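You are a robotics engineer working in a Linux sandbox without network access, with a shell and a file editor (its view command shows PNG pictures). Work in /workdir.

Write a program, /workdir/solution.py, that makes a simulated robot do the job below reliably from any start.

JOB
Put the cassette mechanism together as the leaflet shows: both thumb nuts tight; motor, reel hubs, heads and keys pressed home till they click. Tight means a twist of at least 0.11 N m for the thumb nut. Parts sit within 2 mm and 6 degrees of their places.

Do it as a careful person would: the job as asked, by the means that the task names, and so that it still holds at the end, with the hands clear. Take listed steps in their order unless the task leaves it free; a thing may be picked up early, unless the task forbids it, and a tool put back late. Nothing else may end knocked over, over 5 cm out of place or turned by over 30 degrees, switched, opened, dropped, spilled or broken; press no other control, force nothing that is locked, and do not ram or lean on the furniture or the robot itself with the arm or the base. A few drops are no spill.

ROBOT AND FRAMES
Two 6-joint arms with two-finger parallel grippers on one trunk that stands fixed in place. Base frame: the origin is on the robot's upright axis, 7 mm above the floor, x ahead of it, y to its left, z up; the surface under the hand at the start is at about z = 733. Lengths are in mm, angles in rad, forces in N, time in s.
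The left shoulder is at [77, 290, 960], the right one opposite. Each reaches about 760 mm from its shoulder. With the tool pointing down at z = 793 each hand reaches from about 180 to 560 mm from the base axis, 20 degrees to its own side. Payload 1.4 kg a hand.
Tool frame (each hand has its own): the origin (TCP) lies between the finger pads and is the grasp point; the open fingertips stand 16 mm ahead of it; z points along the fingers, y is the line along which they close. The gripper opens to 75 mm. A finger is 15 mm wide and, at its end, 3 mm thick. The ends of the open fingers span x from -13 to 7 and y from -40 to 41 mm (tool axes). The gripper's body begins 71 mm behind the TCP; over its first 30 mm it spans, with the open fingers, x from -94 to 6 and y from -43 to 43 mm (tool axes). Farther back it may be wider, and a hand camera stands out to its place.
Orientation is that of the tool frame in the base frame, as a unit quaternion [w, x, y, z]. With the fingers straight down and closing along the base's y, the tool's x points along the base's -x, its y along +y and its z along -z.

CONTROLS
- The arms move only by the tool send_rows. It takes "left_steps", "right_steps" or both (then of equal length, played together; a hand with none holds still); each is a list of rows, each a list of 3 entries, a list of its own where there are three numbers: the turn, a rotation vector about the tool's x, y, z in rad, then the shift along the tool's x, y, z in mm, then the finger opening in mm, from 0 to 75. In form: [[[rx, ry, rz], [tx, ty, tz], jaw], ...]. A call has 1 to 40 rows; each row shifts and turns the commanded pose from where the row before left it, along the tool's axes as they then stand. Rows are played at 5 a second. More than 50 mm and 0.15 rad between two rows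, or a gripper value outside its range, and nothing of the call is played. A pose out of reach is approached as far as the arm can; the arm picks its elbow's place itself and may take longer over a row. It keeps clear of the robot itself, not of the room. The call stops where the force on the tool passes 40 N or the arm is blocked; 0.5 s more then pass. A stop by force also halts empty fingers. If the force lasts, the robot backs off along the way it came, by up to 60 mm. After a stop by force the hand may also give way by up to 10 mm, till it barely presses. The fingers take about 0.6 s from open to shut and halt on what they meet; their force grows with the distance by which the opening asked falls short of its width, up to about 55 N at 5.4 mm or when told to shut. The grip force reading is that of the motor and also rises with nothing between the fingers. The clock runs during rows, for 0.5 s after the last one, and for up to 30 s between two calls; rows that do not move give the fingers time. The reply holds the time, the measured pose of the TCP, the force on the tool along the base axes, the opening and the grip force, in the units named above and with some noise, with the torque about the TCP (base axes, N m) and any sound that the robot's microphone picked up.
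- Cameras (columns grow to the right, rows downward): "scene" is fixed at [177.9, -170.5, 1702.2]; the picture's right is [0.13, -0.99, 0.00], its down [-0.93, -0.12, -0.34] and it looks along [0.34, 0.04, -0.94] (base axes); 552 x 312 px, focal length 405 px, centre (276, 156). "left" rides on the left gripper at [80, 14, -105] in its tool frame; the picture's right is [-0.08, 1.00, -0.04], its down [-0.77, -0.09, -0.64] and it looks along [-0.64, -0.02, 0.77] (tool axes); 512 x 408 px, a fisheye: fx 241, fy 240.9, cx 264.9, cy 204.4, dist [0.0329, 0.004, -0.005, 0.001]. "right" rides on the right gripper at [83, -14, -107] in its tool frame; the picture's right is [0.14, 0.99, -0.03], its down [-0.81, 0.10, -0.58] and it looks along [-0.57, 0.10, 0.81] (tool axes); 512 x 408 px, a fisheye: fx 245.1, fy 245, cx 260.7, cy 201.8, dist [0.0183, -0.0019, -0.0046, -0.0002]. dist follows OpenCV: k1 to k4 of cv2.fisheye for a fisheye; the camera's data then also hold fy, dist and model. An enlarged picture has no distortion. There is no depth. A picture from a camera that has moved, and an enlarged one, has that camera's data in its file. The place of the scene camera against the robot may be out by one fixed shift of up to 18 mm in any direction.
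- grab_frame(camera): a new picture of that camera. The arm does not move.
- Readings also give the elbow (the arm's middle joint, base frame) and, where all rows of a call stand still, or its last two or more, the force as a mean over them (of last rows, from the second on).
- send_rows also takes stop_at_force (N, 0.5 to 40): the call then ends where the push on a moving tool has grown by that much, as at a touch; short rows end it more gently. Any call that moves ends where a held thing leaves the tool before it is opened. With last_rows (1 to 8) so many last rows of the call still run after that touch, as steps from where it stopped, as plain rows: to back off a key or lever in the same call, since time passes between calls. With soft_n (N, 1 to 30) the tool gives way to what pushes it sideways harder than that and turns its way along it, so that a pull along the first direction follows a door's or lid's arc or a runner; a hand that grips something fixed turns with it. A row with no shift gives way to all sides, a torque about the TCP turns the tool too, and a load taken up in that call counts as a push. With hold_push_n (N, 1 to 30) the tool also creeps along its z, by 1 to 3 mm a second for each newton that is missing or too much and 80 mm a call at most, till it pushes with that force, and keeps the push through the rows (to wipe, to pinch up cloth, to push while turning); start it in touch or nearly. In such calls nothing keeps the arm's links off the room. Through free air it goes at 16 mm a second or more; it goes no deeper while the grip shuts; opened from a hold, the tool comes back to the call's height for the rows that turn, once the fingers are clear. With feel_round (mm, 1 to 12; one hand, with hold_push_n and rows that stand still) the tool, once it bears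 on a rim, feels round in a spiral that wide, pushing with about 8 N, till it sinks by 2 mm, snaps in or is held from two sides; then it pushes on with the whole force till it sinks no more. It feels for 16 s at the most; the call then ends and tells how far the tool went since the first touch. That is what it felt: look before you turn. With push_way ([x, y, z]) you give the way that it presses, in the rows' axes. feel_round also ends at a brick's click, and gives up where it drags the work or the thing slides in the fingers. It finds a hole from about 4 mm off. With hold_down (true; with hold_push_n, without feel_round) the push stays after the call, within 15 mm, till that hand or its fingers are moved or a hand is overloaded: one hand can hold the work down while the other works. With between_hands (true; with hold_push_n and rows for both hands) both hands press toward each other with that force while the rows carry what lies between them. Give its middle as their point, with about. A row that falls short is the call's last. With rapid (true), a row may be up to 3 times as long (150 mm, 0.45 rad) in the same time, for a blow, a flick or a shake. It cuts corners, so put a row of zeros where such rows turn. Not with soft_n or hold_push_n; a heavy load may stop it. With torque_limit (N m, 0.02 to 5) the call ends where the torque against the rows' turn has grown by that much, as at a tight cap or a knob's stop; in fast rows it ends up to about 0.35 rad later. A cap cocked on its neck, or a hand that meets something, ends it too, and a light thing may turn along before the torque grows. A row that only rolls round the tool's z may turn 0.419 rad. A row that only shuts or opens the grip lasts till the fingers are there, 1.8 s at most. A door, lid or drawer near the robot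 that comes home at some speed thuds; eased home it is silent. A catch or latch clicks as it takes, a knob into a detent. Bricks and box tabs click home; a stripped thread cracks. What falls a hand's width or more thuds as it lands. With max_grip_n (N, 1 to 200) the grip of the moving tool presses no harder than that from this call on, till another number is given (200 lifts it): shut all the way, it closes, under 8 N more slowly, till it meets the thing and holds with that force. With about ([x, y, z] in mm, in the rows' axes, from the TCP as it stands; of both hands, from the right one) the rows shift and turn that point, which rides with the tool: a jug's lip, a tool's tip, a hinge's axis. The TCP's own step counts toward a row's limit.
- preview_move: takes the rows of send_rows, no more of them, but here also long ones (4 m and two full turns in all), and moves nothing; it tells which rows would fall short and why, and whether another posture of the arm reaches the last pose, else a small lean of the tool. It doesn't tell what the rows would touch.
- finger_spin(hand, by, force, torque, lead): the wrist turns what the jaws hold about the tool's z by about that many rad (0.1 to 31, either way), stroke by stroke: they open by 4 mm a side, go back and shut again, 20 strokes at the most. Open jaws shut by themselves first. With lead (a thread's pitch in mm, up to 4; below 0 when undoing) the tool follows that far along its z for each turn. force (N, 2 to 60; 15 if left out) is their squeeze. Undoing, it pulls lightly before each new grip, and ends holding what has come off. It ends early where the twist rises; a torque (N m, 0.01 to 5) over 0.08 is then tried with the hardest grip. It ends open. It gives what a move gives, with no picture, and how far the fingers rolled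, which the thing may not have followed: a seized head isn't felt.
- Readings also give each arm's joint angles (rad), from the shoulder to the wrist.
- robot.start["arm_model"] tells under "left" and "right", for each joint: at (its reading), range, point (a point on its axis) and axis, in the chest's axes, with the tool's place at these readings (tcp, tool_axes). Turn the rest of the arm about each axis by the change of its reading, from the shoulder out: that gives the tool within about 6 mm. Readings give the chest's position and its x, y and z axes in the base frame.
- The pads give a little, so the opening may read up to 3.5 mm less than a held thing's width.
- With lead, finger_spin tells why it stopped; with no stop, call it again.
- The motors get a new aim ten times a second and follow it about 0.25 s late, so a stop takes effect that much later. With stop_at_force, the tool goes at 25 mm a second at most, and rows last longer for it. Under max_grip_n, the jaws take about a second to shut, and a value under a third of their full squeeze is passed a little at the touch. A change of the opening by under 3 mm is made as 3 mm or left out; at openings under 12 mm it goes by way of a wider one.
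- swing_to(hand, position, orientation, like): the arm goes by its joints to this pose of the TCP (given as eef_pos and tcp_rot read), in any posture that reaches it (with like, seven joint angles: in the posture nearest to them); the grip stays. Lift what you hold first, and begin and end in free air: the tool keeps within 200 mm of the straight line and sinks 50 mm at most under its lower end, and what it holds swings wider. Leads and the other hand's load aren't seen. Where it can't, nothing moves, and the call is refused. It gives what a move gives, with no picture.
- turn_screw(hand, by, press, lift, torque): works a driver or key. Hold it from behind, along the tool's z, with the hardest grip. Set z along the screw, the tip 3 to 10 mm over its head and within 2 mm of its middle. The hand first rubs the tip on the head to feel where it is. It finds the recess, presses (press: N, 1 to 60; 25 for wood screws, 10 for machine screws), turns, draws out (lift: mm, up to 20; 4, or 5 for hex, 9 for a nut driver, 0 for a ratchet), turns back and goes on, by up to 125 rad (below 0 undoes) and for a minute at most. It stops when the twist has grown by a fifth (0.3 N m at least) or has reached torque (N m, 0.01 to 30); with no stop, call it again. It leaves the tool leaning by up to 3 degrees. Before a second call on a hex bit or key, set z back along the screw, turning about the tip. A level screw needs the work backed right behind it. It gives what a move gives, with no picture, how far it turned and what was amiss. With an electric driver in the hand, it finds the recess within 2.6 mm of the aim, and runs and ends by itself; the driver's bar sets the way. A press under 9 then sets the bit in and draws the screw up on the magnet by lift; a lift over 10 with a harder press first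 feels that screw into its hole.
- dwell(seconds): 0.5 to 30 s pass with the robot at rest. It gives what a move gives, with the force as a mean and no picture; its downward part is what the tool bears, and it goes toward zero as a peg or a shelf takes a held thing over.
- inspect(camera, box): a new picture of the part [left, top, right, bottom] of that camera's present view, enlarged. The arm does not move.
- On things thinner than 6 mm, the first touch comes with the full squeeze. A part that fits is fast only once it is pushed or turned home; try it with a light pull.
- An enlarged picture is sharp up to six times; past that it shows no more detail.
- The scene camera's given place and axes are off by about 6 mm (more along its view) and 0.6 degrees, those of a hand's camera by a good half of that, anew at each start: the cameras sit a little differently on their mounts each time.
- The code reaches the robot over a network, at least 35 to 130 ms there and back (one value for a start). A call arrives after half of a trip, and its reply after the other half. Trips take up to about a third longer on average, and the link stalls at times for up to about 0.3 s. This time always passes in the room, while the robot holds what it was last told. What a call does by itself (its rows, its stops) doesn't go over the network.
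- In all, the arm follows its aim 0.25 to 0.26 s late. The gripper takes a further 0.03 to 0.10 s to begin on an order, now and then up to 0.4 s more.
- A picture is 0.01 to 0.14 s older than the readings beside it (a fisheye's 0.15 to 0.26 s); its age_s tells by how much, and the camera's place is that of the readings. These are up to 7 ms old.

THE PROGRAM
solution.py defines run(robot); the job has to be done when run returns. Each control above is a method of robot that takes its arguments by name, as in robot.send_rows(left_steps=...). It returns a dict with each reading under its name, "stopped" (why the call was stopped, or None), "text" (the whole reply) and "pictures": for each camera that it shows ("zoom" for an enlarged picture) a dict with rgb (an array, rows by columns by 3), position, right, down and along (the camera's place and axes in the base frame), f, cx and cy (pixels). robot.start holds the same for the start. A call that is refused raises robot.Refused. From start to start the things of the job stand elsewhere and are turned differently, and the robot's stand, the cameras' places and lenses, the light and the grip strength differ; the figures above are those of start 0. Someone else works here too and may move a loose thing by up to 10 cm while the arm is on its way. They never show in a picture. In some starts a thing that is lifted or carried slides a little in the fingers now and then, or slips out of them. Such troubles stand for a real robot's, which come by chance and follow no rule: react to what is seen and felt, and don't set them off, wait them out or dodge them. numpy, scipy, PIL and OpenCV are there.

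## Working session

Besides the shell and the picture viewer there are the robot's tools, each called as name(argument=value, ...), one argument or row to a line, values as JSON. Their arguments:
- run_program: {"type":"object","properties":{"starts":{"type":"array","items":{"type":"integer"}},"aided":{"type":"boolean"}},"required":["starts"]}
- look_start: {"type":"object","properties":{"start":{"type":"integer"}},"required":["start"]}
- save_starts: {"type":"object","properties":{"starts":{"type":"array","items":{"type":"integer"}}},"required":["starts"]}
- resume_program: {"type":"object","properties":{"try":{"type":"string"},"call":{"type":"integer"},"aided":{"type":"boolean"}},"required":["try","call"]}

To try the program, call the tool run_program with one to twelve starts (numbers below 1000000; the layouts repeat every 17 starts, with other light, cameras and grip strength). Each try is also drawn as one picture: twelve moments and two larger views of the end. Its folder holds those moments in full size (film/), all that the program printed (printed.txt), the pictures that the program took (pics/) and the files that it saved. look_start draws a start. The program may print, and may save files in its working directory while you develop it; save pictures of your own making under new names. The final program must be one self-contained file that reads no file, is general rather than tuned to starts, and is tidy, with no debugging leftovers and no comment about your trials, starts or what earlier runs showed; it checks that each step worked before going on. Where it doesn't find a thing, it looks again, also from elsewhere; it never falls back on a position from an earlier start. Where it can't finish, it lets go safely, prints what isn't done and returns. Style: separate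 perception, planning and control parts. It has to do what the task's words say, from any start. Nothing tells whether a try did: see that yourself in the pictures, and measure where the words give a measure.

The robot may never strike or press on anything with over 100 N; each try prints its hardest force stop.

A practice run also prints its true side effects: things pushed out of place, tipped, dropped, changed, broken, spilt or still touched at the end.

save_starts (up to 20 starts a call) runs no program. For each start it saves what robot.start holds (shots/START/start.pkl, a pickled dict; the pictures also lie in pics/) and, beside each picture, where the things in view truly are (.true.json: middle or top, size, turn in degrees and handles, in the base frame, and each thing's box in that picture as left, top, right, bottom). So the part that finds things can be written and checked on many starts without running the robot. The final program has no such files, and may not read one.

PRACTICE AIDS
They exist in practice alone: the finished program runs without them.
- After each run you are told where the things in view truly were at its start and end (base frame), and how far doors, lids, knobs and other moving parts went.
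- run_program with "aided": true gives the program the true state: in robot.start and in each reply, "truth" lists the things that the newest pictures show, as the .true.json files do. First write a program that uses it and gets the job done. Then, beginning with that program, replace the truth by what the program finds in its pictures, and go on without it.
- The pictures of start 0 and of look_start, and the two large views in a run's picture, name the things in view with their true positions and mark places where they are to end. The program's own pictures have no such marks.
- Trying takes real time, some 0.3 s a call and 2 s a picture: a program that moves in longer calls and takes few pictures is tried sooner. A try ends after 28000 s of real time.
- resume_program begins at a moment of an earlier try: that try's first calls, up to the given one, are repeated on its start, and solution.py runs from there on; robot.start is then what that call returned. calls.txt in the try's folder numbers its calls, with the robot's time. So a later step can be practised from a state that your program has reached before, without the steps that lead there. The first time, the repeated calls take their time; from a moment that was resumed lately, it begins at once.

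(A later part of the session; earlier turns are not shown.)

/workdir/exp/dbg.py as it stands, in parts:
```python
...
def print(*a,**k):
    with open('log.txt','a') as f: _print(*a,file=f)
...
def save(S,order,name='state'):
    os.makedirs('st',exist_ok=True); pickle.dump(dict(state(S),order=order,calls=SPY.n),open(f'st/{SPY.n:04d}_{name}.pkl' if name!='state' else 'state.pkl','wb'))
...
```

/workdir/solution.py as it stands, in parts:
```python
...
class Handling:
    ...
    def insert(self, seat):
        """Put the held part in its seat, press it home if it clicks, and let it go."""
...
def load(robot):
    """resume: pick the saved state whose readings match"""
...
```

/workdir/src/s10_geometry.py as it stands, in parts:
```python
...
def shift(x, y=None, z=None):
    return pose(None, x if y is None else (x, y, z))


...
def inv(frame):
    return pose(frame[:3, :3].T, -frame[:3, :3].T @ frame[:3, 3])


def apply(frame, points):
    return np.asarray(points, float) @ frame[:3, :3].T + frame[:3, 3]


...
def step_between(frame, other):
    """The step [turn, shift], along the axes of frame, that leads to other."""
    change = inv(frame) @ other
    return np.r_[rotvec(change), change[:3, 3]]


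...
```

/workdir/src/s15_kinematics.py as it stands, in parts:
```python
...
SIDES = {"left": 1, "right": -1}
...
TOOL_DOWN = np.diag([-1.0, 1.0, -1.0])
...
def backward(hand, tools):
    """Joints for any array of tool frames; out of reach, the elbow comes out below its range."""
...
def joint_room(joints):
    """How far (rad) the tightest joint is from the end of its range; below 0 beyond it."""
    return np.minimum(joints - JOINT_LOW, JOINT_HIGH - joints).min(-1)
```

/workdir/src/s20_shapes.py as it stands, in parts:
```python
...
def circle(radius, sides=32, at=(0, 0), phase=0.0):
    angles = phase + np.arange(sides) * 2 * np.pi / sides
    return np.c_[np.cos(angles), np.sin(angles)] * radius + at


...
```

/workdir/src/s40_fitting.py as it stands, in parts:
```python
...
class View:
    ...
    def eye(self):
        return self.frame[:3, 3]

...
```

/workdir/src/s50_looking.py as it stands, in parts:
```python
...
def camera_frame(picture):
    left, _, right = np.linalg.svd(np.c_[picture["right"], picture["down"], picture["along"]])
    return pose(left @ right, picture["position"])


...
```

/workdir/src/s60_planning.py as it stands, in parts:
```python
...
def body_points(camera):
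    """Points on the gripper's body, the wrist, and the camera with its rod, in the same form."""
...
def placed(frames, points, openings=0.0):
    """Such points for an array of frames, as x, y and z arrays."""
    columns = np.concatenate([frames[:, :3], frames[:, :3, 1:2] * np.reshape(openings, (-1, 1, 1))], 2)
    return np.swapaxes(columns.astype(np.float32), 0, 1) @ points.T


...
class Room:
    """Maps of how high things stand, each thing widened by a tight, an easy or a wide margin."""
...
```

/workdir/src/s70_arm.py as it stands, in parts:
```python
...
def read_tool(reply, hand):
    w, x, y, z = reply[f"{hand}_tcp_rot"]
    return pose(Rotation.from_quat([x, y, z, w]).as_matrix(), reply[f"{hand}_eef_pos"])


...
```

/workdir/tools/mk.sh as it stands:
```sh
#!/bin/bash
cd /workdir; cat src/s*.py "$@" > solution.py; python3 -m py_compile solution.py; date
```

```bash
cd /workdir && cat src/s60*.py
```

```text
# =====================================================================================
# PLANNING: free room, routes and places to look from
# =====================================================================================

# The robot's own plate, and the arms' pedestals on it.
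TRUNK = [loft(oblong(240, 860, (50, 0)), 790, 870, "black")] + [
    loft(oblong(120, 120, base[:2]), 870, 1010, "black") for base in ARM_BASE.values()]


def finger_points():
    """Points on the shut fingers in the tool's frame; the last column tells how each moves as they open."""
    points = []
    for z in np.r_[np.arange(16, -12, -3.5), np.arange(-12, -40, -4.5)]:
        back, inner, outer = (np.interp(-z, -FINGER[:, 0], FINGER[:, k]) for k in (1, 2, 3))
        across = np.linspace(back, FINGER_FRONT + 0.5, 5)
        section = [(x, outer) for x in across] + [(x, inner) for x in (across if z > 15 else across[::4])]
        points += [(x, y, z) for x, y in section]
    points += [(x, y, np.interp(x, (-95, -55), (-52, -38))) for x in np.linspace(-95, -62, 5) for y in (0, 12, 24)]  # their roots
    return np.array([(x, side * y, z, 1, side / 2) for x, y, z in points for side in (1, -1)], np.float32)


def body_points(camera):
    """Points on the gripper's body, the wrist, and the camera with its rod, in the same form."""
    points = [(x, y, z) for x in np.linspace(-94, 6, 6) for y in np.linspace(-43, 43, 5) for z in (-71, -101)
              if x in (-94, 6) or abs(y) == 43]
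    points += [(x, y, z) for x, y in circle(38, 6, (-44, 0)) for z in (-135, -170, -205)]
    points += list(apply(camera, list(itertools.product((-12, 12), (-12, 12), (-27, -2)))))
    points += [apply(camera, (0, 0, -15)) + (x, 0, 5) for x in (-25, -45, -65)]
    return np.c_[points, np.ones(len(points)), np.zeros(len(points))].astype(np.float32)


def sight_points(camera):
    """Points on the line from the camera toward the fingertips, in the same form."""
    return np.linspace((0, 0, 12, 1, 0), np.r_[camera[:, 3], 0], 21, dtype=np.float32)[3:]


def placed(frames, points, openings=0.0):
    """Such points for an array of frames, as x, y and z arrays."""
    columns = np.concatenate([frames[:, :3], frames[:, :3, 1:2] * np.reshape(openings, (-1, 1, 1))], 2)
    return np.swapaxes(columns.astype(np.float32), 0, 1) @ points.T


def fingertip_height(tool, opening):
    return float(placed(tool[None], Room.FINGERS, opening)[2].min())


class Room:
    """Maps of how high things stand, each thing widened by a tight, an easy or a wide margin."""

    CORNER, SIZE = np.array([40, -760]), (960, 1520)
    FINGERS = finger_points()

    def __init__(self, bench, calibration, without=None):
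        self.bench, self.calibration = bench, calibration
        self.bodies = {hand: body_points(calibration.mount(hand)) for hand in SIDES}
        self.sights = {hand: sight_points(calibration.mount(hand)) for hand in SIDES}
        solids = [moved(solid, frame * (model.scale, model.scale, model.scale, 1))
                  for model, frame in bench.things(without) for solid in model.solids]
        self.heights = np.full(self.SIZE, bench.table_top, np.float32)
        self._paint(self.heights, solids + self._leaflet_steps())
        self.tight, self.easy = (cv2.dilate(self.heights, cv2.getStructuringElement(cv2.MORPH_ELLIPSE, (n, n)))
                                 for n in (3, 7))
        with_trunk = self.heights.copy()
        self._paint(with_trunk, TRUNK)
        self.bulk = cv2.morphologyEx(with_trunk, cv2.MORPH_OPEN, np.ones((7, 7), np.uint8))  # what one can't see past
        self.wide = cv2.dilate(with_trunk, np.ones((21, 21), np.uint8))
        self.transit = np.maximum(self.wide, np.float32(bench.board_top + 24))

    def _leaflet_steps(self):
        """The leaning leaflet as a stair that stands a little before it, with its prop behind."""
        frame, (width, height) = self.bench.leaflet.frame, LEAFLET_SIZE * self.bench.leaflet.scale + 16
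        strips = [moved(loft(oblong(width, 6, (0, y)), -4, 3, "white"), frame) for y in np.arange(3, height, 6)]
        return strips + [strips[-1]._replace(low=strips[-1].low + 80 * unit(frame[:3, 1] * (1, 1, 0)))]

    def _paint(self, heights, solids):
        for corners in sorted((np.vstack([s.low, s.high]) for s in solids), key=lambda c: c[:, 2].max()):
            hull = cv2.convexHull(np.round((corners[:, 1::-1] - self.CORNER[::-1]) * 16).astype(np.int32))
            cv2.fillConvexPoly(heights, hull, float(corners[:, 2].max()), shift=4)

    def level(self, heights, x, y):
        rows = np.clip(x - np.float32(self.CORNER[0] - 0.5), 0, self.SIZE[0] - 1).astype(np.int32)
        columns = np.clip(y - np.float32(self.CORNER[1] - 0.5), 0, self.SIZE[1] - 1).astype(np.int32)
        return heights.ravel()[rows * self.SIZE[1] + columns]

    def clearance(self, heights, tools, points, openings=0.0):
        """For each tool frame, the least height of the points over a map."""
        openings, least = np.broadcast_to(openings, len(tools)), [np.zeros(0)]
        for k in range(0, len(tools), 1500):
            x, y, z = placed(tools[k:k + 1500], points, openings[k:k + 1500])
            least.append((z - self.level(heights, x, y)).min(1))
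        return np.concatenate(least)

    def roomy(self, tools, openings):
        """Whether the fingers, so wide open, have room to spare there."""
        return self.clearance(self.easy, tools, self.FINGERS, openings) > TIP_CLEARANCE

    def misgivings(self, hand, tools):
        """A cost for tool frames where the camera's sight is blocked, or like those where something went wrong."""
        sight = self.clearance(self.bulk, tools, self.sights[hand])
        costs = 16.0 * (sight < 4) + 100 * (sight < -15)
        for other, tool, weight in self.bench.mishaps:
            costs += weight * (other == hand) * (np.abs((tools - tool) / (0.3, 0.3, 0.3, 40)).max((1, 2)) < 1)
        return costs

    def pose_costs(self, hand, tools, widths):
        """How awkward it is to come straight down to each tool frame; inf where it can't be done."""
        shape = tools.shape[:-2]
        tools, widths = tools.reshape(-1, 4, 4), np.broadcast_to(widths, shape).ravel()
        costs = np.zeros(len(tools))
        left = np.flatnonzero((tools[:, 2, 2] < -0.5) & (tools[:, 1, 3] * SIDES[hand] > -230))
        left = left[self.clearance(self.tight, tools[left], self.FINGERS[:20], widths[left] + TIGHT_GAP) > TIP_CLEARANCE]
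        for rise in (0, 35):
            room = joint_room(self.calibration.motor_joints(hand, shift(0, 0, rise) @ tools[left]))
            costs[left] += 0.06 / np.maximum(room, 0.02)
            left = left[room > 0.03]
        body = self.clearance(self.wide, tools[left], self.bodies[hand])
        costs[left] += 5 / np.maximum(body, 3)
        left = left[body > 4]
        left = left[self.clearance(self.tight, tools[left], self.FINGERS, widths[left] + TIGHT_GAP) > TIP_CLEARANCE]
        costs[left] += self.misgivings(hand, tools[left])
        result = np.full(len(tools), np.inf)
        result[left] = costs[left] + 3 * (1 + tools[left, 2, 2]) + 1.5 * ~self.roomy(tools[left], widths[left] + EASY_GAP)
        return result.reshape(shape)

    def passable(self, hand, corners, points, opening):
        """Whether the arm keeps clear on straight joint moves through these postures."""
        joints = np.vstack([np.linspace(a, b, 2 + int(np.abs(b - a).max() / 0.02)) for a, b in zip(corners, corners[1:])])
        tools = self.calibration.tool(hand, Posture(joints, 0.0))
        clear = self.clearance(self.transit, tools, points, opening)
        gone = np.r_[0, np.cumsum(np.linalg.norm(np.diff(tools[:, :2, 3], axis=0), axis=1))]
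        needed = np.minimum(np.minimum(clear[0] + 0.7 * gone, clear[-1] + 0.7 * (gone[-1] - gone)) - 3, 14)
        return (clear > needed).all()

    def route(self, hand, start, goal, opening, load=()):
        """Postures to go through from start to goal; load: the corners of what is held, in the tool's frame."""
        points = np.vstack([self.FINGERS[::3], self.bodies[hand]] + [np.r_[corner, 1, 0] for corner in load])
        ends = forward(hand, np.array([start, goal]))
        inward = unit((ARM_BASE[hand] - ends[:, :3, 3]) * (1, 1, 0))
        for rise, retreat in ((0, 0), (20, 0), (40, 0), (70, 0), (40, 50), (70, 90), (120, 0), (120, 90), (190, 0), (190, 130)):
            raised = ends.copy()
            raised[:, 2, 3] = np.maximum(ends[:, 2, 3], ends[:, 2, 3].min() + rise)
            raised[:, :3, 3] += inward * np.clip(ends[:, :1, 3] - 400, 0, retreat)
            vias = list(np.clip(backward(hand, raised), JOINT_LOW + 0.02, JOINT_HIGH - 0.02))
            halfway = (vias[0] + vias[1]) / 2
            for middle in ([], [halfway + (0, -0.1, 0.08, 0, 0, 0)], [halfway + (0, -0.3, 0.3, 0, 0, 0)]):
                corners = [start, vias[0], *middle, vias[1], goal]
                if joint_room(np.array(corners[1:-1])).min() > 0 and self.passable(hand, corners, points, opening):
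                    return corners[1:]
        return None

    def free_spots(self, count):
        """Points spread over the bare board, within easy reach of an arm."""
        bare = (np.abs(self.heights - self.bench.board_top) < 0.5).astype(np.uint8)
        space = cv2.distanceTransform(bare, cv2.DIST_L2, 3)[::8, ::8]
        spots = np.argwhere(space > 26) * 8 + self.CORNER
        reach = np.array([np.linalg.norm(spots - base[:2], axis=1) for base in ARM_BASE.values()])
        worth = np.minimum(space[space > 26], 80) - 0.1 * reach.max(0) - np.maximum(reach.min(0) - 480, 0)
        worth -= np.maximum(260 - spots[:, 0], 0)
        chosen, apart = [], np.full(len(spots), 90.0)
        for _ in range(min(count, len(spots))):
            chosen.append(spots[np.argmax(worth + 1.5 * apart)])
            apart = np.minimum(apart, np.linalg.norm(spots - chosen[-1], axis=1))
        return [np.r_[spot, self.bench.board_top] for spot in chosen]

    def under(self, kind, frame):
        """The height of what lies under a part."""
        return float(self.level(self.heights, *apply(frame, kind.plain.corners).T[:2]).max())

    def lies_free(self, kind, frame):
        """Whether a part would touch nothing but the board there."""
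        low, high = kind.plain.corners.min(0), kind.plain.corners.max(0)
        grid = np.stack(np.meshgrid(*[np.linspace(a, b, 2 + int((b - a) / 14)) for a, b in zip(low, high)]), -1)
        x, y, _ = apply(frame, grid.reshape(-1, 3)).T
        return np.abs(self.level(self.wide, x, y) - self.bench.board_top).max() < 0.5


class Lookouts:
    """A stock of safe postures above the bench, from which to choose where a hand's camera looks from."""

    BEST_SIGHT = unit([0, -0.35, 1])  # in the camera's frame, clear of the fingers

    def __init__(self, hand, room):
        draw = np.random.default_rng(1).uniform
        count = 12000
        joints = draw((-1.5, -0.6, 0.7, 0, -0.7, -1.7), (1.5, 1.3, 2.6, 0, 0.7, 1.7), (count, 6))
        joints[:, 3] = np.pi - draw(-0.3, 1.1, count) - joints[:, 1] - joints[:, 2]
        tools = room.calibration.tool(hand, Posture(joints, 0.0))
        height, aside = tools[:, 2, 3] - room.bench.board_top, tools[:, 1, 3] * SIDES[hand]
        good = np.flatnonzero((joint_room(joints) > 0.1) & (height < 260) & (aside > -120) & (aside < 470)
                              & (tools[:, 0, 3] > 220))
        points = np.vstack([room.FINGERS[::3], room.bodies[hand]])
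        good = good[room.clearance(cv2.dilate(room.transit, np.ones((51, 51), np.uint8)), tools[good], points, 75) > 45]
        self.joints, self.cameras = joints[good], tools[good] @ room.calibration.mount(hand)

    def sight(self, points, normal=EZ):
        """For each lookout and point of a surface: its distance, the sine of the view's slope, its angle off the best line."""
        rays = np.reshape(points, (1, -1, 3)) - self.cameras[:, None, :3, 3]
        distance = np.linalg.norm(rays, axis=2)
        along = (rays * (self.cameras[:, None, :3, :3] @ self.BEST_SIGHT)).sum(2) / distance
        return distance, -rays @ normal / distance, np.arccos(np.clip(along, -1, 1))

    def costs(self, point, distance, steepness, normal=EZ):
        """How poorly each lookout shows a point from about that far, and at least that steeply."""
        away, slope, off = (column[:, 0] for column in self.sight(point, normal))
        return (np.log(away / distance) / 0.25) ** 2 + (off / 0.3) ** 4 + (np.maximum(steepness - slope, 0) / 0.12) ** 2


# =====================================================================================
# PLANNING: how to take a part, and where to
# =====================================================================================

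EASY_GAP, TIGHT_GAP = 10.0, 4.5  # how much wider than a part the fingers open
TIP_CLEARANCE = 0.8
REGRASP_COST, AWKWARD = 6.0, 8.0

# grasp: the tool in the part's frame; release: the tool's frame where it lets go, or None for the seat;
# cost: how awkward the part is to take like this; grounded: whether the fingers have to rest on what lies beside it.
Carry = namedtuple("Carry", "hand grasp width opening release cost grounded", defaults=[False])


def finite(costs):
    """The flat indices and the values of the finite costs."""
    where = np.flatnonzero(np.isfinite(costs)).astype(np.int32)
    return where, costs.ravel()[where].astype(np.float32)


class Grasps:
    """The ways to hold a kind of part, by grip and side, by angle round the closing line, and by place on the pads."""

    STEP = 7.5 * DEG

    def __init__(self, kind):
        frames, costs, widths = [], [], []
        fineness = 2 if kind.model.radius < 14 and not kind.round else 1
        on_pad = np.array([(x, 0, z) for x in np.linspace(-4.5, 3, 3 * fineness + 1) for z in np.linspace(11, 17, 4 * fineness + 1)])
        for grip, side in itertools.product(kind.grips, (1, -1)):
            if kind.round and grip.axis == 1 and side < 0:
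                continue
            closing = side * np.eye(3)[grip.axis]
            along = np.array([rot(angle * closing) @ (EX if grip.axis == 2 else -EZ)
                              for angle in np.arange(0, 2 * np.pi - 1e-6, self.STEP)])
            rotations = np.stack([np.cross(closing, along), np.broadcast_to(closing, along.shape), along], -1)
            tools = np.array([[pose(r, grip.middle - r @ place) for place in on_pad] for r in rotations])
            frames.append(tools)
            costs.append(self._costs(grip, tools))
            widths.append(np.full(tools.shape[:2], grip.size[grip.axis]))
        self.frames, self.costs, self.widths = np.array(frames), np.array(costs), np.array(widths)

    @staticmethod
    def _costs(grip, tools):
        """Grasps cost the more, the less of the grip's faces the pads cover."""
        spread = np.array(list(itertools.product(np.linspace(-0.45, 0.45, 10), repeat=2)))
        face = grip.middle + np.insert(spread, grip.axis, 0, 1) * grip.size
        x, _, z = np.moveaxis((face - tools[..., None, :3, 3]) @ tools[..., :3, :3], -1, 0)
        covered = np.clip(np.minimum(np.minimum(15.5 - z, FINGER_FRONT - x), x + 8.5) / 2, 0, 1).mean(-1)
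        extent = np.linalg.norm(np.delete(grip.size, grip.axis)) * covered ** (0.7 if grip.size.min() > 2 else 1)
        costs = np.where(extent > 0.7, 10 / np.maximum(extent, 0.7), np.inf)
        if grip.flange:
            x, y, z = placed(tools.reshape(-1, 4, 4), Room.FINGERS)
            lowest = np.where(np.hypot(x, y) < grip.flange + 1, z, np.inf).min(1).reshape(costs.shape)
            costs[lowest < grip.middle[2] - grip.size[2] / 2 + TIP_CLEARANCE] = np.inf
        return costs


class CarryPlanner:
    """Finds the next carry on a part's cheapest way to its seat, by way of stops on the board where needed."""

    def __init__(self, room, kind, seat_frame):
        self.room, self.kind, self.grasps = room, kind, Grasps(kind)
        self.to_seat = self._holding(seat_frame)[0]
        if kind.hold == "click":  # fingertips that come to bear on the chassis take the push off the part
            self.to_seat += np.isinf(self._holding(shift(0, 0, -3.5) @ seat_frame)[0])

    def _holding(self, frame):
        """Cost, by hand and grasp, of holding the part there; and as which of its twins."""
        usable = np.isfinite(self.grasps.costs)
        costs = np.full((len(SIDES),) + usable.shape, np.inf, np.float32)
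        twins = np.zeros(costs.shape, np.uint8)
        tools = (frame @ self.kind.twins)[:, None] @ self.grasps.frames[usable]
        for h, hand in enumerate(SIDES):
            each = self.room.pose_costs(hand, tools, self.grasps.widths[usable])
            costs[h, usable], twins[h, usable] = each.min(0), each.argmin(0)
        return costs, twins

    def _setting(self, frame):
        """Cost, by hand and grasp, of letting the part go there, if need be askew and so a little higher; and the tool's frames."""
        frame, most = shift(0, 0, 8 * (self.kind.lean > 30)) @ frame, int(self.kind.lean * DEG / Grasps.STEP + 0.01)
        holding, twins = self._holding(frame)
        options = [np.roll(holding, -lean, 2) + np.float32(0.35 * abs(lean) ** 1.4) for lean in range(-most, most + 1)]

        def release(hand, grip, angle, place):
            angle = (angle + np.argmin(options, 0)[hand, grip, angle, place] - most) % holding.shape[2]
            return frame @ self.kind.twins[twins[hand, grip, angle, place]] @ self.grasps.frames[grip, angle, place]

        return np.min(options, 0), release

    def _by_stops(self):
        """For each hand and grasp, the cost of getting to the seat by way of stops, and the first of these."""
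        kind, stops = self.kind, []
        for spot, down in itertools.product(self.room.free_spots(9), kind.stands):
            for yaw in np.arange(0, 360, 360 if kind.round and abs(down[2]) == 1 else 45 if kind.round else 20):
                frame = kind.resting(down, yaw * DEG, spot)
                if self.room.lies_free(kind, frame):
                    stops.append((frame, finite(self._holding(frame)[0] + self.grasps.costs), finite(self._setting(frame)[0])))
        totals, firsts = np.full(self.to_seat.size, np.inf), np.zeros((self.to_seat.size, 4, 4))
        for _ in range(3):
            onward = np.minimum(self.to_seat.ravel(), totals)
            for frame, (taken, taking), (left, leaving) in stops:
                costs = leaving + REGRASP_COST + (taking + onward[taken]).min(initial=np.inf)
                better = costs < totals[left]
                totals[left[better]], firsts[left[better]] = costs[better], frame
        return totals.reshape(self.to_seat.shape), firsts.reshape(self.to_seat.shape + (4, 4))

    def plan(self, frame):
        """The best carry from where the part lies, or None."""
        taking, twins = self._holding(frame)
        grasps = self.kind.twins[twins] @ self.grasps.frames
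        taking = taking + self.grasps.costs
        totals = direct = taking + self.to_seat
        if direct.min() > taking.min() + 1.5 * REGRASP_COST:
            by_stops, stops = self._by_stops()
            totals = np.minimum(direct, taking + by_stops)
        best = np.unravel_index(totals.argmin(), totals.shape)
        if not np.isfinite(totals[best]):
            return None
        width = self.grasps.widths[best[1:]]
        gap = next((gap for gap in (EASY_GAP, 8, 6) if self.room.roomy((frame @ grasps[best])[None], width + gap)[0]), TIGHT_GAP)
        release = None if direct[best] <= totals[best] else self._setting(stops[best])[1](*best)
        return Carry(list(SIDES)[best[0]], grasps[best], width, width + gap, release, taking[best])


def plan_setting_aside(room, hand, kind, frame, grasp, width):
    """The tool's frame where it sets a held part down on the bare board, the same way up as in frame; or None."""
    middle = apply(frame, kind.model.middle)
    foot = np.r_[middle[:2], kind.foot(frame)]
    frames = [shift(spot - foot) @ turn(degrees * DEG * EZ, middle) @ frame
              for spot in room.free_spots(9) for degrees in range(0, 360, 15)]
    tools = np.reshape([frame @ grasp for frame in frames if room.lies_free(kind, frame)], (-1, 4, 4))
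    reach = np.linalg.norm(tools[:, :2, 3] - ARM_BASE[hand][:2], axis=1)
    costs = np.min([room.pose_costs(hand, shift(0, 0, rise) @ tools, width) + rise for rise in (0, 3, 6, 10)], 0)
    costs += 0.03 * np.maximum(reach - 400, 0)
    return tools[costs.argmin()] if np.isfinite(costs.min(initial=np.inf)) else None


class Pinches:
    """Rates grasps of any bearing on a kind of part."""

    POOR = 9.0

    def __init__(self, kind):
        model = kind.plain
        inside = np.random.default_rng(1).uniform(model.corners.min(0), model.corners.max(0), (16000, 3))
        inside = inside[model.contains(inside)]
        buried = np.all([model.contains(inside + 0.3 * way) for way in (EX, EY, EZ, -EX, -EY, -EZ)], 0)
        skin = np.vstack([inside[~buried][:700], model.points[::1 + len(model.points) // 300]])
        self.skin = np.c_[skin, np.tile((1, 0), (len(skin), 1))].astype(np.float32)

    def rate(self, grasps):
        """For each grasp: how poorly the pads would hold, and the y at which each meets the part."""
        x, y, z = placed(np.linalg.inv(grasps), self.skin)
        depth = np.minimum(np.minimum(FINGER[0, 0] - z, FINGER_FRONT - x), 0.77 * (x - FINGER[0, 1]) + 0.64 * (FINGER[0, 0] - z))
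        costs, faces, contacts = 5 * np.maximum(2.5 - depth.max(1), 0), [], []
        for out in (y, -y):
            shrunk, face, widened = (np.where(depth > margin, out, -30).max(1) for margin in (1.3, 0, -1.3))
            weights = np.exp(np.clip(out - face[:, None], -10, 0) / 0.3) * (depth > 0) + 1e-12
            costs += 4 * np.minimum((widened - shrunk) / 2.6, 1)
            faces.append(face)
            contacts.append([(weights * each).sum(1) / weights.sum(1) for each in (x, z)])
        askew = np.linalg.norm(np.subtract(*contacts), axis=0) / np.maximum(faces[0] + faces[1], 1)
        return costs + 8 * np.minimum(askew, 1) + 4 / np.maximum(depth.max(1), 1), faces[0], -faces[1]


class FetchPlanner:
    """Finds a grasp that gets a part out of an awkward place, by improving on random ones."""

    # The tool's yaw, its leans sideways and forward; and the x and z in its frame of the part's middle.
    LOW, HIGH = np.array([[-np.pi, -0.6, -1.0, -14, 5], [np.pi, 0.6, 1.0, 12, 26]])
    GAP = 8.5
    draw = np.random.default_rng(1)

    def __init__(self, room, part):
        self.room, self.part, self.pinches = room, part, Pinches(part.kind)
        self.heights = np.maximum(room.easy, Room(room.bench, room.calibration).tight)  # with the part itself

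    def _rate(self, hand, choices, clearance):
        """For each choice: the cost of its pinch, how far it lacks room, the tool's frame and the width held."""
        room, tools = self.room, np.tile(np.eye(4), (len(choices), 1, 1))
        tools[:, :3, :3] = Rotation.from_euler("ZXY", choices[:, :3]).as_matrix() @ TOOL_DOWN
        tools[:, :3, 3] = self.part.middle - tools[:, :3, 0] * choices[:, 3:4] - tools[:, :3, 2] * choices[:, 4:]
        pinch, one, other = self.pinches.rate(inv(self.part.frame) @ tools)
        widths = np.maximum(one - other, 0)
        tools[:, :3, 3] += tools[:, :3, 1] * (one + other)[:, None] / 2
        joints = np.min([joint_room(room.calibration.motor_joints(hand, shift(0, 0, rise) @ tools)) for rise in (0, 35)], 0)
        lacks = [clearance - room.clearance(self.heights, tools, room.FINGERS, widths + self.GAP),
                 (4 - room.clearance(room.wide, tools, room.bodies[hand])) / 2, (0.06 - joints) * 20]
        pinch += 3 * np.abs(choices[:, 1]) + room.misgivings(hand, tools)
        return pinch, np.log1p(np.maximum(lacks, 0)).sum(0), tools, widths

    def _search(self, hand, grounded, most):
        choices = self.draw.uniform(self.LOW, self.HIGH, (12000, 5))
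        choices[::2, 1] = 0
        for spread in np.geomspace(0.08, 0.004, 12):
            pinch, lack, tools, widths = (np.concatenate(column) for column in zip(
                *[self._rate(hand, choices[k:k + 1000], -1 if grounded else 1.2) for k in range(0, len(choices), 1000)]))
            order = np.argsort(pinch + 6 * lack)[:80]
            choices = np.tile(choices[order], (20, 1))
            choices[80:] += spread * (self.HIGH - self.LOW) * self.draw.normal(size=choices[80:].shape)
        best = order[0]
        if pinch[best] > most or lack[best] > 0.7 or tools[best, 1, 3] * SIDES[hand] < -230:
            return None
        return Carry(hand, inv(self.part.frame) @ shift(0, 0, grounded) @ tools[best], widths[best], widths[best] + self.GAP,
                     None, pinch[best] + 6 * lack[best] + 1.5 * grounded, grounded)

    def plan(self, most):
        """The best carry whose pinch costs no more than that, with its release left open; or None."""
        options = [self._search(hand, grounded, most) for hand in SIDES for grounded in (False, True)]
        return min(filter(None, options), key=lambda carry: carry.cost, default=None)


def plan_carry(room, part, seat, may_fetch):
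    """How to take a part next on its way to a seat, or None; room is without the part.
    One that lies awkwardly is first fetched to a better place."""
    bench, proud = room.bench, 2 * ("head" in seat.kind and not part.seat)
    carry = CarryPlanner(room, part.kind, bench.frame @ shift(seat.place + proud * EZ)).plan(part.frame)
    if not part.seat and (carry is None or may_fetch and carry.cost > AWKWARD):
        fetch = FetchPlanner(room, part).plan(Pinches.POOR + 6 * (carry is None))
        release = fetch and plan_setting_aside(room, fetch.hand, part.kind, part.frame, fetch.grasp, fetch.width)
        if release is not None:
            return fetch._replace(release=release)
    return carry


def plan_turning(room, kind, frame):
    """The hand and grasp that turn a nut on its post the farthest at a stroke: the carry that
    starts a stroke, and the stroke's angle; the carry is None if it can't be turned."""
    grasps, count, options = Grasps(kind), len(kind.twins), []
    usable = grasps.costs[0] < 3.5
    frames, width = grasps.frames[0][usable], grasps.widths[0, 0, 0]
    for hand in SIDES:
        costs = room.pose_costs(hand, (frame @ kind.twins)[:, None] @ frames, width + EASY_GAP - TIGHT_GAP)
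        worst = costs
        for steps in range(1, count // 2):
            worst = np.maximum(worst, np.roll(costs, steps, 0))
            totals = worst + grasps.costs[0][usable] + 2 * count / steps
            twin, grasp = np.unravel_index(totals.argmin(), totals.shape)
            carry = Carry(hand, kind.twins[twin] @ frames[grasp], width, width + EASY_GAP, None, totals.min())
            options.append((carry, 2 * np.pi * steps / count))
    best = min(options, key=lambda option: option[0].cost)
    return best if np.isfinite(best[0].cost) else (None, 0)
```

```bash
cd /workdir && ls runs/039_start101/ runs/039_start101/film | head -40; python3 -c "
from PIL import Image
im=Image.open('runs/039_start101/film.png'); print(im.size)
a=im.crop((200,700,480,900)).resize((840,600),Image.LANCZOS)
b=Image.open('runs/042_start156/film.png').crop((100,660,420,940)).resize((686,600),Image.LANCZOS)
m=Image.new('RGB',(1526,600)); m.paste(a,(0,0)); m.paste(b,(840,0)); m.save('/tmp/m.png')"; cat src/s15*.py; grep -l preview exp/*.py
```

```text
runs/039_start101/:
calls.txt
dump
film
film.png
log.txt
ov
pics
printed.txt
solution.py
st
state.pkl

runs/039_start101/film:
00_0s.png
01_57s.png
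02_134s.png
03_231s.png
04_358s.png
05_561s.png
06_865s.png
07_1063s.png
08_1313s.png
09_1637s.png
10_2180s.png
11_2557s.png
(1280, 1000)
# =====================================================================================
# KINEMATICS. Joints: azimuth, three pitches, wrist swing, roll; the same for both arms.
# =====================================================================================

SIDES = {"left": 1, "right": -1}
ARM_BASE = {hand: np.array([60.0, 300.0 * side, 960.0]) for hand, side in SIDES.items()}
JOINT_AXES = (2, 1, 1, 1, 0, 2)
LINKS = np.array([[20, 0, 0], [0, 0, 264], [-60, 0, 245], [0, 0, 73.8], [0, 0, 0], [44, 0, 166.5]])
JOINT_LOW = np.array([-1.9, -1.2, 0.42, -1.5, -1.45, -2.02])
JOINT_HIGH = np.array([1.9, 2.0, 2.95, 1.5, 1.45, 2.02])
TOOL_DOWN = np.diag([-1.0, 1.0, -1.0])


def link_frames(hand, joints):
    """The frames at the far ends of the six links (the last is the tool's), for any array of postures."""
    joints = np.asarray(joints, float)
    frame, frames = shift(ARM_BASE[hand]), []
    for k, axis in enumerate(JOINT_AXES):
        a, b = (axis + 1) % 3, (axis + 2) % 3
        step = np.tile(np.eye(4), joints.shape[:-1] + (1, 1))
        step[..., a, a] = step[..., b, b] = np.cos(joints[..., k])
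        step[..., b, a] = np.sin(joints[..., k])
        step[..., a, b] = -step[..., b, a]
        step[..., :3, 3] = step[..., :3, :3] @ LINKS[k]
        frame = frame @ step
        frames.append(frame)
    return frames


def forward(hand, joints):
    return link_frames(hand, joints)[-1]


def backward(hand, tools):
    """Joints for any array of tool frames; out of reach, the elbow comes out below its range."""
    rotation = tools[..., :3, :3]
    wrist = tools[..., :3, 3] - rotation @ LINKS[5] - ARM_BASE[hand]
    azimuth = np.arctan2(wrist[..., 1], wrist[..., 0])
    cos, sin = np.cos(azimuth)[..., None], np.sin(azimuth)[..., None]
    outward = cos * rotation[..., 0, :] + sin * rotation[..., 1, :]
    sideways = cos * rotation[..., 1, :] - sin * rotation[..., 0, :]
    pitch = np.arctan2(outward[..., 2], rotation[..., 2, 2]) % (2 * np.pi)
    out = np.hypot(wrist[..., 0], wrist[..., 1]) - LINKS[0, 0] - LINKS[3, 2] * np.sin(pitch)
    up = wrist[..., 2] - LINKS[3, 2] * np.cos(pitch)
    upper, lower = np.linalg.norm(LINKS[1:3], axis=1)
    stretch = (out ** 2 + up ** 2 - upper ** 2 - lower ** 2) / (2 * upper * lower)
    bend = np.arccos(np.clip(stretch, -1, 1))
    shoulder = np.arctan2(out, up) - np.arctan2(lower * np.sin(bend), upper + lower * np.cos(bend))
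    elbow = bend - np.arctan2(LINKS[2, 0], LINKS[2, 2]) - np.maximum(stretch - 1, 0)
    return np.stack([azimuth, shoulder, elbow, pitch - shoulder - elbow,
                     -np.arcsin(np.clip(sideways[..., 2], -1, 1)),
                     np.arctan2(sideways[..., 0], sideways[..., 1])], -1)


def jacobian(hand, joints, point):
    """The turn and shift (base axes) of a point that rides on the tool, for each joint's turn."""
    frames = link_frames(hand, joints)
    pivots = np.array([ARM_BASE[hand]] + [frame[:3, 3] for frame in frames[:5]])
    axes = np.array([frame[:3, axis] for frame, axis in zip(frames, JOINT_AXES)])
    return np.c_[axes, np.cross(axes, point - pivots)].T


def joint_room(joints):
    """How far (rad) the tightest joint is from the end of its range; below 0 beyond it."""
    return np.minimum(joints - JOINT_LOW, JOINT_HIGH - joints).min(-1)


exp/e5.py
```

View /tmp/m.png

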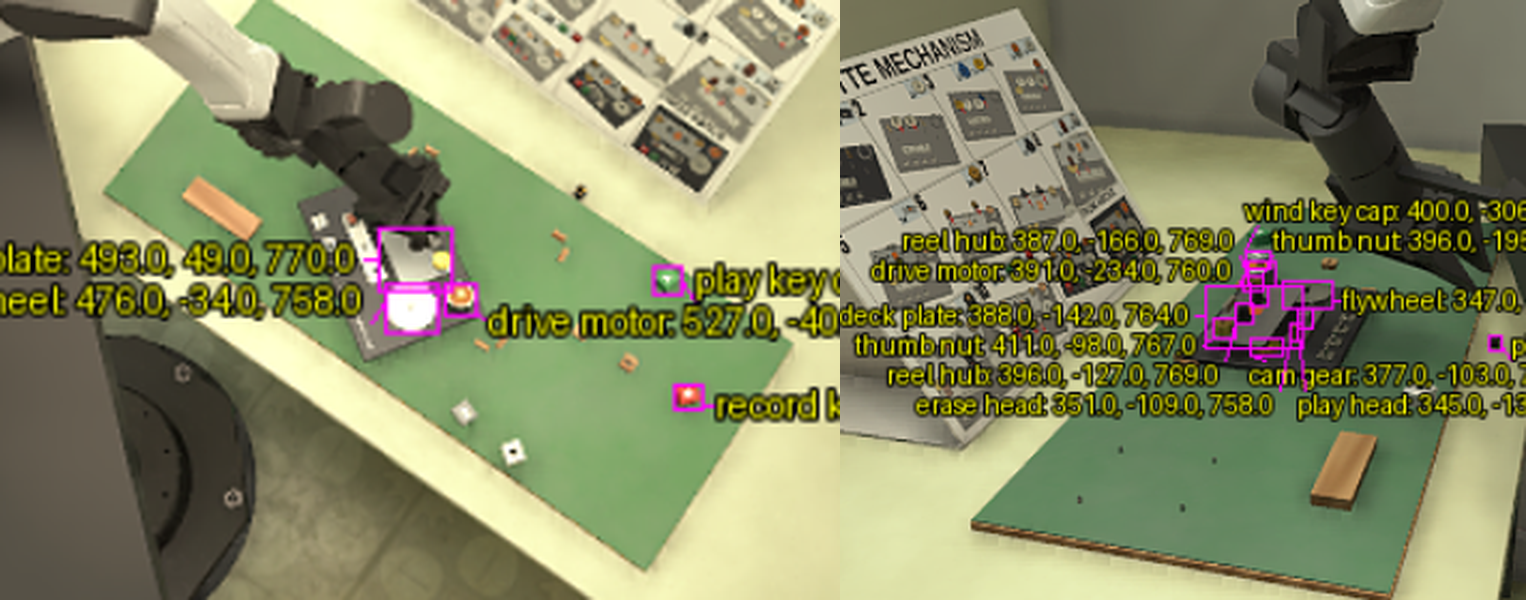

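```bash
cd /workdir && grep -n -B2 -A6 preview exp/e5.py | head -40; cat > exp/e20.py <<'EOF'
import pickle,re
def run(robot):
    rng=np.random.default_rng(0); out=[]
    for hand in SIDES:
        cur=read_tool(robot.start,hand)
        n=400000
        ch=rng.uniform([-np.pi,-.7,-1.1,165,-420,742],[np.pi,.7,1.1,260,420,790],(n,6))
        T=np.tile(np.eye(4),(n,1,1)); T[:,:3,:3]=Rotation.from_euler('ZXY',ch[:,:3]).as_matrix()@TOOL_DOWN; T[:,:3,3]=ch[:,3:]
        T=T[(joint_room(backward(hand,T))>.06)&(T[:,1,3]*SIDES[hand]>20)]
        mount=inv(cur)@camera_frame(robot.start['pictures'][hand])
        P=np.vstack([Room.FINGERS[::3],body_points(mount)])
        x,y,z=placed(T,P,25)
        d=np.hypot(np.maximum(x-170,0),np.maximum(np.abs(z-830)-40,0)).min(1)
        T=T[(d>0)&(d<55)][:700]
        print(hand,len(T))
        for k,t in enumerate(T):
            top=shift(110,0,40)@t
            s=step_between(cur,t)
            try:
                r=robot.preview_move(**{hand+'_steps':[[s[:3].tolist(),s[3:].tolist(),25.]]})
            except robot.Refused as e:
                r={'text':'REF '+str(e)}
            if k<4: print({a:b for a,b in r.items()})
            out.append((hand,t,r['text'],mount))
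    pickle.dump(out,open('prev.pkl','wb'))
EOF
tools/mk.sh exp/e20.py
```

```text
18-    z=[t for t in robot.start['truth'] if t['name']=='deck plate'][0]['foot_top_z'][0]-10
19-    dn=lambda z: backward(h,pose(T0[:3,:3],[450,-230,z]))
20:    print(robot.preview_move(right_steps=[[[0,0,0],list(T0[:3,:3].T@[-20,8,0]),0]]*16)['text'])
21-    for zz in np.arange(798,z-50,-3):
22-        P([dn(zz)]*2,'press')
23-        if b.r[h+'_contact_force'][2]>25: break
24-    for zz in np.arange(zz,800,5): P([dn(zz)]*2,'press')
25-    print(b.r['text'])
26-    pickle.dump(out,open('log.pkl','wb'))
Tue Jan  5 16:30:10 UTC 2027
```

run_program(
  starts=[156],
  aided=true,
)

```text
start 156: the program ran to its end; ended at 86 s after 1400 calls; force stops 0; side effects: none; picture: runs/043_start156/film.png
truly, at the start (base frame, mm): flywheel middle [426.0, 77.0, 745.0], turned -76.0 degrees; idler gear middle [326.0, 203.0, 741.0], turned 140.0 degrees; cam gear middle [438.0, 200.0, 737.0], turned -157.0 degrees; reel gear middle [408.0, 22.0, 745.0], turned -90.0 degrees; reel gear middle [528.0, 110.0, 745.0], turned -93.0 degrees; deck plate middle [311.0, 86.0, 753.0], turned 73.0 degrees; pinch roller middle [178.0, -142.0, 737.0], turned -94.0 degrees; drive motor middle [267.0, -122.0, 753.0], turned -158.0 degrees; thumb nut middle [356.0, -36.0, 745.0], turned -104.0 degrees; reel hub middle [234.0, -499.0, 738.0], turned 31.0 degrees; thumb nut middle [281.0, -513.0, 736.0], turned 161.0 degrees; play head middle [214.0, -190.0, 745.0], turned 167.0 degrees; erase head middle [197.0, -488.0, 735.0], turned -35.0 degrees; record key cap middle [207.0, -408.0, 746.0], turned 115.0 degrees; wind key cap middle [401.0, -306.0, 746.0], turned -49.0 degrees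; play key cap middle [403.0, -374.0, 746.0], turned -145.0 degrees
truly, at the end (base frame, mm): flywheel middle [426.0, 77.0, 745.0], turned -76.0 degrees; idler gear middle [326.0, 203.0, 741.0], turned 140.0 degrees; cam gear middle [438.0, 200.0, 737.0], turned -157.0 degrees; reel gear middle [408.0, 22.0, 745.0], turned -90.0 degrees; reel gear middle [528.0, 110.0, 745.0], turned -93.0 degrees; deck plate middle [311.0, 86.0, 753.0], turned 73.0 degrees; pinch roller middle [178.0, -142.0, 737.0], turned -94.0 degrees; drive motor middle [267.0, -122.0, 753.0], turned -158.0 degrees; thumb nut middle [356.0, -36.0, 745.0], turned -104.0 degrees; reel hub middle [234.0, -499.0, 738.0], turned 31.0 degrees; thumb nut middle [281.0, -513.0, 736.0], turned 161.0 degrees; play head middle [214.0, -190.0, 745.0], turned 167.0 degrees; erase head middle [197.0, -488.0, 735.0], turned -35.0 degrees; record key cap middle [207.0, -408.0, 746.0], turned 115.0 degrees; wind key cap middle [401.0, -306.0, 746.0], turned -49.0 degrees; play key cap middle [403.0, -374.0, 746.0], turned -145.0 degrees
 short': 'row 1 (row 1: the arm would meet the other arm; short by 75.0 mm and 0.367 rad; no clear posture reaches the last pose from here; it does with the tool turned by [0.105, 0.157, -0.175] rad about the base axes)', 'truth': [{'name': 'flywheel', 'centre': [426.0, 77.0, 745.0], 'size': [50.0, 50.0, 12.0], 'yaw': -76.0, 'tilt': 0, 'foot_top_z': [739.0, 751.0]}, {'name': 'idler gear', 'centre': [326.0, 203.0, 741.0], 'size': [18.0, 18.0, 12.0], 'yaw': 140.0, 'tilt': 34, 'foot_top_z': [729.0, 753.0]}, {'name': 'cam gear', 'centre': [438.0, 200.0, 737.0], 'size': [27.0, 27.0, 12.0], 'yaw': -157.0, 'tilt': 0, 'foot_top_z': [731.0, 743.0]}, {'name': 'reel gear', 'centre': [408.0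, 22.0, 745.0], 'size': [33.0, 33.0, 12.0], 'yaw': -90.0, 'tilt': 0, 'foot_top_z': [739.0, 751.0]}, {'name': 'reel gear', 'centre': [528.0, 110.0, 745.0], 'size': [33.0, 33.0, 12.0], 'yaw': -93.0, 'tilt': 0, 'foot_top_z': [739.0, 751.0]}, {'name': 'deck plate', 'centre': [311.0, 86.0, 753.0], 'size': [121.0, 54.0, 9.0], 'yaw': 73.0, 'tilt': 0, 'foot_top_z': [748.0, 758.0]}, {'name': 'pinch roller', 'centre': [178.0, -142.0, 737.0], 'size': [13.0, 12.0, 10.0], 'yaw': -94.0, 'tilt': 90, 'foot_top_z': [728.0, 746.0]}, {'name': 'drive motor', 'centre': [267.0, -122.0, 753.0], 'size': [28.0, 28.0, 27.0], 'yaw': -158.0, 'tilt': 0, 'foot_top_z': [739.0, 766.0]}, {'name': 'thumb nut', 'centre': [356.0, -36.0, 745.0], 'size': [18.0, 18.0, 11.0], 'yaw': -104.0, 'tilt': 0, 'foot_top_z': [739.0, 750.0]}, {'name': 'reel hub', 'centre': [234.0, -499.0, 738.0], 'size': [16.0, 16.0, 14.0], 'yaw': 31.0, 'tilt': 0, 'foot_top_z': [731.0, 745.0]}, {'name': 'thumb nut', 'centre': [281.0, -513.0, 736.0], 'size': [18.0, 18.0, 11.0], 'yaw': 161.0, 'tilt': 0, 'foot_top_z': [731.0, 742.0]}, {'name': 'play head', 'centre': [214.0, -190.0, 745.0], 'size': [14.0, 11.0, 17.0], 'yaw': 167.0, 'tilt': 90, 'foot_top_z': [739.0, 750.0]}, {'name': 'erase head', 'centre': [197.0, -488.0, 735.0], 'size': [9.0, 11.0, 17.0], 'yaw': -35.0, 'tilt': 90, 'foot_top_z': [731.0, 740.0]}, {'name': 'record key cap', 'centre': [207.0, -408.0, 746.0], 'size': [20.0, 19.0, 13.0], 'yaw': 115.0, 'tilt': 0, 'foot_top_z': [739.0, 752.0]}, {'name': 'wind key cap', 'centre': [401.0, -306.0, 746.0], 'size': [20.0, 19.0, 13.0], 'yaw': -49.0, 'tilt': 0, 'foot_top_z': [739.0, 752.0]}, {'name': 'play key cap', 'centre': [403.0, -374.0, 746.0], 'size': [20.0, 19.0, 13.0], 'yaw': -145.0, 'tilt': 0, 'foot_top_z': [739.0, 752.0]}], 'pictures':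 {}}
```

```bash
cd /workdir && cut -c1-400 runs/043_start156/printed.txt | head -4; cat > /tmp/a.py <<'EOF'
import pickle,re,sys
sys.path.insert(0,'/workdir')
from solution import *
from collections import Counter
D=pickle.load(open('runs/043_start156/prev.pkl','rb'))
print(Counter((h,re.sub(r'[-0-9.]+','#',t)[:130]) for h,_,t,_ in D).most_common(14))
EOF
python3 /tmp/a.py
```

```text
left 700
{'stopped': None, 'text': 'every row is in reach', 'every row is in reach': '', 'truth': [{'name': 'flywheel', 'centre': [426.0, 77.0, 745.0], 'size': [50.0, 50.0, 12.0], 'yaw': -76.0, 'tilt': 0, 'foot_top_z': [739.0, 751.0]}, {'name': 'idler gear', 'centre': [326.0, 203.0, 741.0], 'size': [18.0, 18.0, 12.0], 'yaw': 140.0, 'tilt': 34, 'foot_top_z': [729.0, 753.0]}, {'name': 'cam gear', 'centre': [
{'stopped': None, 'text': "left hand would fall short: row 1 (row 1: the arm would meet the robot's body; short by 12.0 mm and 0.052 rad; no clear posture reaches the last pose from here; it does with the tool turned by [-0.175, 0.192, -0.035] rad about the base axes)", 'left hand would fall short': "row 1 (row 1: the arm would meet the robot's body; short by 12.0 mm and 0.052 rad; no clear postur
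{'stopped': None, 'text': 'every row is in reach', 'every row is in reach': '', 'truth': [{'name': 'flywheel', 'centre': [426.0, 77.0, 745.0], 'size': [50.0, 50.0, 12.0], 'yaw': -76.0, 'tilt': 0, 'foot_top_z': [739.0, 751.0]}, {'name': 'idler gear', 'centre': [326.0, 203.0, 741.0], 'size': [18.0, 18.0, 12.0], 'yaw': 140.0, 'tilt': 34, 'foot_top_z': [729.0, 753.0]}, {'name': 'cam gear', 'centre': [
[(('left', 'every row is in reach'), 571), (('right', 'every row is in reach'), 517), (('left', "left hand would fall short: row # (row #: the arm would meet the robot's body; short by # mm and # rad; no clear posture reaches t"), 108), (('right', 'right hand would fall short: row # (row #: the arm would meet the other arm; short by # mm and # rad; no clear posture reaches the'), 86), (('right', "right hand would fall short: row # (row #: the arm would meet the robot's body; short by # mm and # rad; no clear posture reaches "), 86), (('left', "left hand would fall short: row # (row #: the arm would meet the robot's body; short by # mm and # rad; another posture of the arm"), 21), (('right', "right hand would fall short: row # (row #: the arm would meet the robot's body; short by # mm and # rad; another posture of the ar"), 10), (('right', 'right hand would fall short: row # (row #: the arm would meet the other arm; short by # mm and # rad; another posture of the arm r'), 1)]
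```

```bash
cd /workdir && cat > /tmp/a.py <<'EOF'
import pickle,re,sys
sys.path.insert(0,'/workdir')
from solution import *
np.set_printoptions(precision=1,suppress=True,linewidth=170)
D=[d for d in pickle.load(open('runs/043_start156/prev.pkl','rb')) if 'other arm' not in d[2]]
T=np.array([d[1] for d in D]); bad=np.array(['short' in d[2] for d in D]); oth=np.array(['another posture' in d[2] for d in D]); H=np.array([d[0] for d in D])
M={d[0]:d[3] for d in D}
def dist(x,y,z,X=170,lo=790,hi=870): return np.hypot(np.maximum(x-X,0),np.maximum(np.maximum(lo-z,z-hi),0))
def groups(X=170,lo=790,hi=870):
    out=[]
    for h in SIDES:
        B=body_points(M[h]); t=T[H==h]
        G=[Room.FINGERS[Room.FINGERS[:,2]>-10],Room.FINGERS[Room.FINGERS[:,2]<=-10],B[:36],B[36:54],B[54:62],B[62:]]
        out.append(np.array([dist(*placed(t,g,25),X,lo,hi).min(1) for g in G]).T)
    return np.vstack(out)
if __name__=='__main__':
    G=groups(); d=G.min(1); w=G.argmin(1)
    for g in range(6):
        print(g,[ (f'{bad[(w==g)&(d>=a)&(d<a+5)].sum()}/{((w==g)&(d>=a)&(d<a+5)).sum()}') for a in range(0,55,5)])
    for i in np.flatnonzero(bad&(d>35))[:12]: print(H[i],T[i,:3,3],G[i],oth[i],backward(H[i],T[i]),D[i][2][70:110])
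EOF
python3 /tmp/a.py
```

```text
0 ['23/32', '8/19', '6/23', '5/34', '0/39', '0/32', '0/34', '0/25', '0/53', '0/34', '0/34']
1 ['52/59', '20/31', '7/30', '2/33', '0/24', '0/23', '0/21', '0/14', '0/9', '0/11', '0/2']
2 ['36/46', '30/45', '11/34', '0/34', '3/28', '0/23', '0/27', '0/22', '0/9', '0/15', '0/10']
3 ['1/2', '0/1', '0/0', '0/3', '0/1', '0/0', '0/0', '0/0', '0/0', '0/0', '0/0']
4 ['11/70', '1/64', '3/51', '2/55', '0/36', '0/27', '0/23', '1/22', '0/22', '0/9', '0/14']
5 ['1/2', '0/0', '1/1', '1/1', '0/0', '0/0', '0/0', '0/0', '0/0', '0/0', '0/0']
left [256.4 208.7 768.3] [67.3 54.4 41.  61.2 35.2 51.5] True [0.2 0.6 2.5 0.4 1.1 1.2] 's body; short by 83.0 mm and 0.454 rad;
```

```bash
cd /workdir && cat > /tmp/b.py <<'EOF'
from a import *
res=[]
for X in (150,160,165,170,175,180):
  for lo in (740,760,770,780,790,800,810):
    for hi in (830,850,860,870,880):
        G=groups(X,lo,hi); m=np.array([10,10,10,10,0,0.])
        for it in range(3):
            for g in range(6):
                sc=[]
                for v in np.arange(-1,45,1.):
                    mm=m.copy(); mm[g]=v; sc.append((((G<mm).any(1)!=bad).sum(),v))
                m[g]=min(sc)[1]
        res.append((min(sc)[0],X,lo,hi,tuple(m.astype(int).tolist())))
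for r in sorted(res)[:14]: print(r)
print(bad.sum())
EOF
cd /workdir && PYTHONPATH=/tmp python3 /tmp/b.py
```

```text
Traceback (most recent call last):
  File "/tmp/b.py", line 1, in <module>
    from a import *
  File "/tmp/a.py", line 3, in <module>
    from solution import *
  File "/workdir/solution.py", line 6, in <module>
    import cv2
ModuleNotFoundError: No module named 'cv2'
```

```bash
cd /workdir && python3 /tmp/b.py
```

```text
(np.int64(97), 175, 800, 830, (10, 11, 4, -1, -1, 22))
(np.int64(102), 150, 800, 830, (25, 31, 29, -1, 18, 40))
(np.int64(102), 150, 810, 830, (30, 34, 29, -1, -1, 40))
(np.int64(102), 160, 810, 830, (27, 27, 20, -1, -1, 40))
(np.int64(102), 170, 800, 830, (7, 16, 9, -1, -1, 24))
(np.int64(102), 180, 800, 830, (6, 7, 1, -1, -1, 19))
(np.int64(103), 160, 800, 830, (16, 23, 19, -1, -1, 33))
(np.int64(103), 165, 800, 830, (11, 21, 14, -1, -1, 28))
(np.int64(104), 150, 800, 850, (25, 29, 29, -1, 18, -1))
(np.int64(105), 165, 790, 850, (9, 13, 14, -1, 4, 23))
(np.int64(105), 165, 810, 830, (23, 23, 16, -1, -1, 35))
(np.int64(105), 170, 790, 850, (4, 9, 9, -1, 1, 19))
(np.int64(105), 175, 790, 850, (1, 5, 4, -1, -1, 15))
(np.int64(106), 150, 800, 860, (25, 29, 29, -1, -1, -1))
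225
```

```bash
cd /workdir && cat > /tmp/b.py <<'EOF'
from a import *
G=groups(170,790,850); d=G.min(1)
P=[];L=[]
for h,t in zip(H,T):
    pts=np.vstack([Room.FINGERS,body_points(M[h])]); x,y,z=(c[0] for c in placed(t[None],pts,25)); k=dist(x,y,z,170,790,850).argmin(); P.append((x[k],y[k],z[k])); L.append(apply(inv(t),P[-1]))
P=np.array(P);L=np.array(L)
im=np.full((900,1200,3),255,np.uint8)
def pl(a,b,ox,oy,m=None):
    for i in range(len(a)):
        if m is None or m[i]: cv2.circle(im,(int(ox+a[i]),int(oy-b[i])),2,(0,0,255) if bad[i] else (0,160,0),-1)
pl(P[:,1]*1.2,d*5,600,290)
pl((P[:,0]-170)*4,(P[:,2]-790)*4,200,680); cv2.rectangle(im,(0,680),(200,680-240),(0,0,0))
r=np.random.default_rng(0).normal(size=L.shape)*2;L=L+r
pl(L[:,0]*2.5,-L[:,2]*2.5,850,800,(d>3)&(d<18))
cv2.imwrite('/tmp/m.png',im)
EOF
python3 /tmp/b.py
```

```text
(no output)
```

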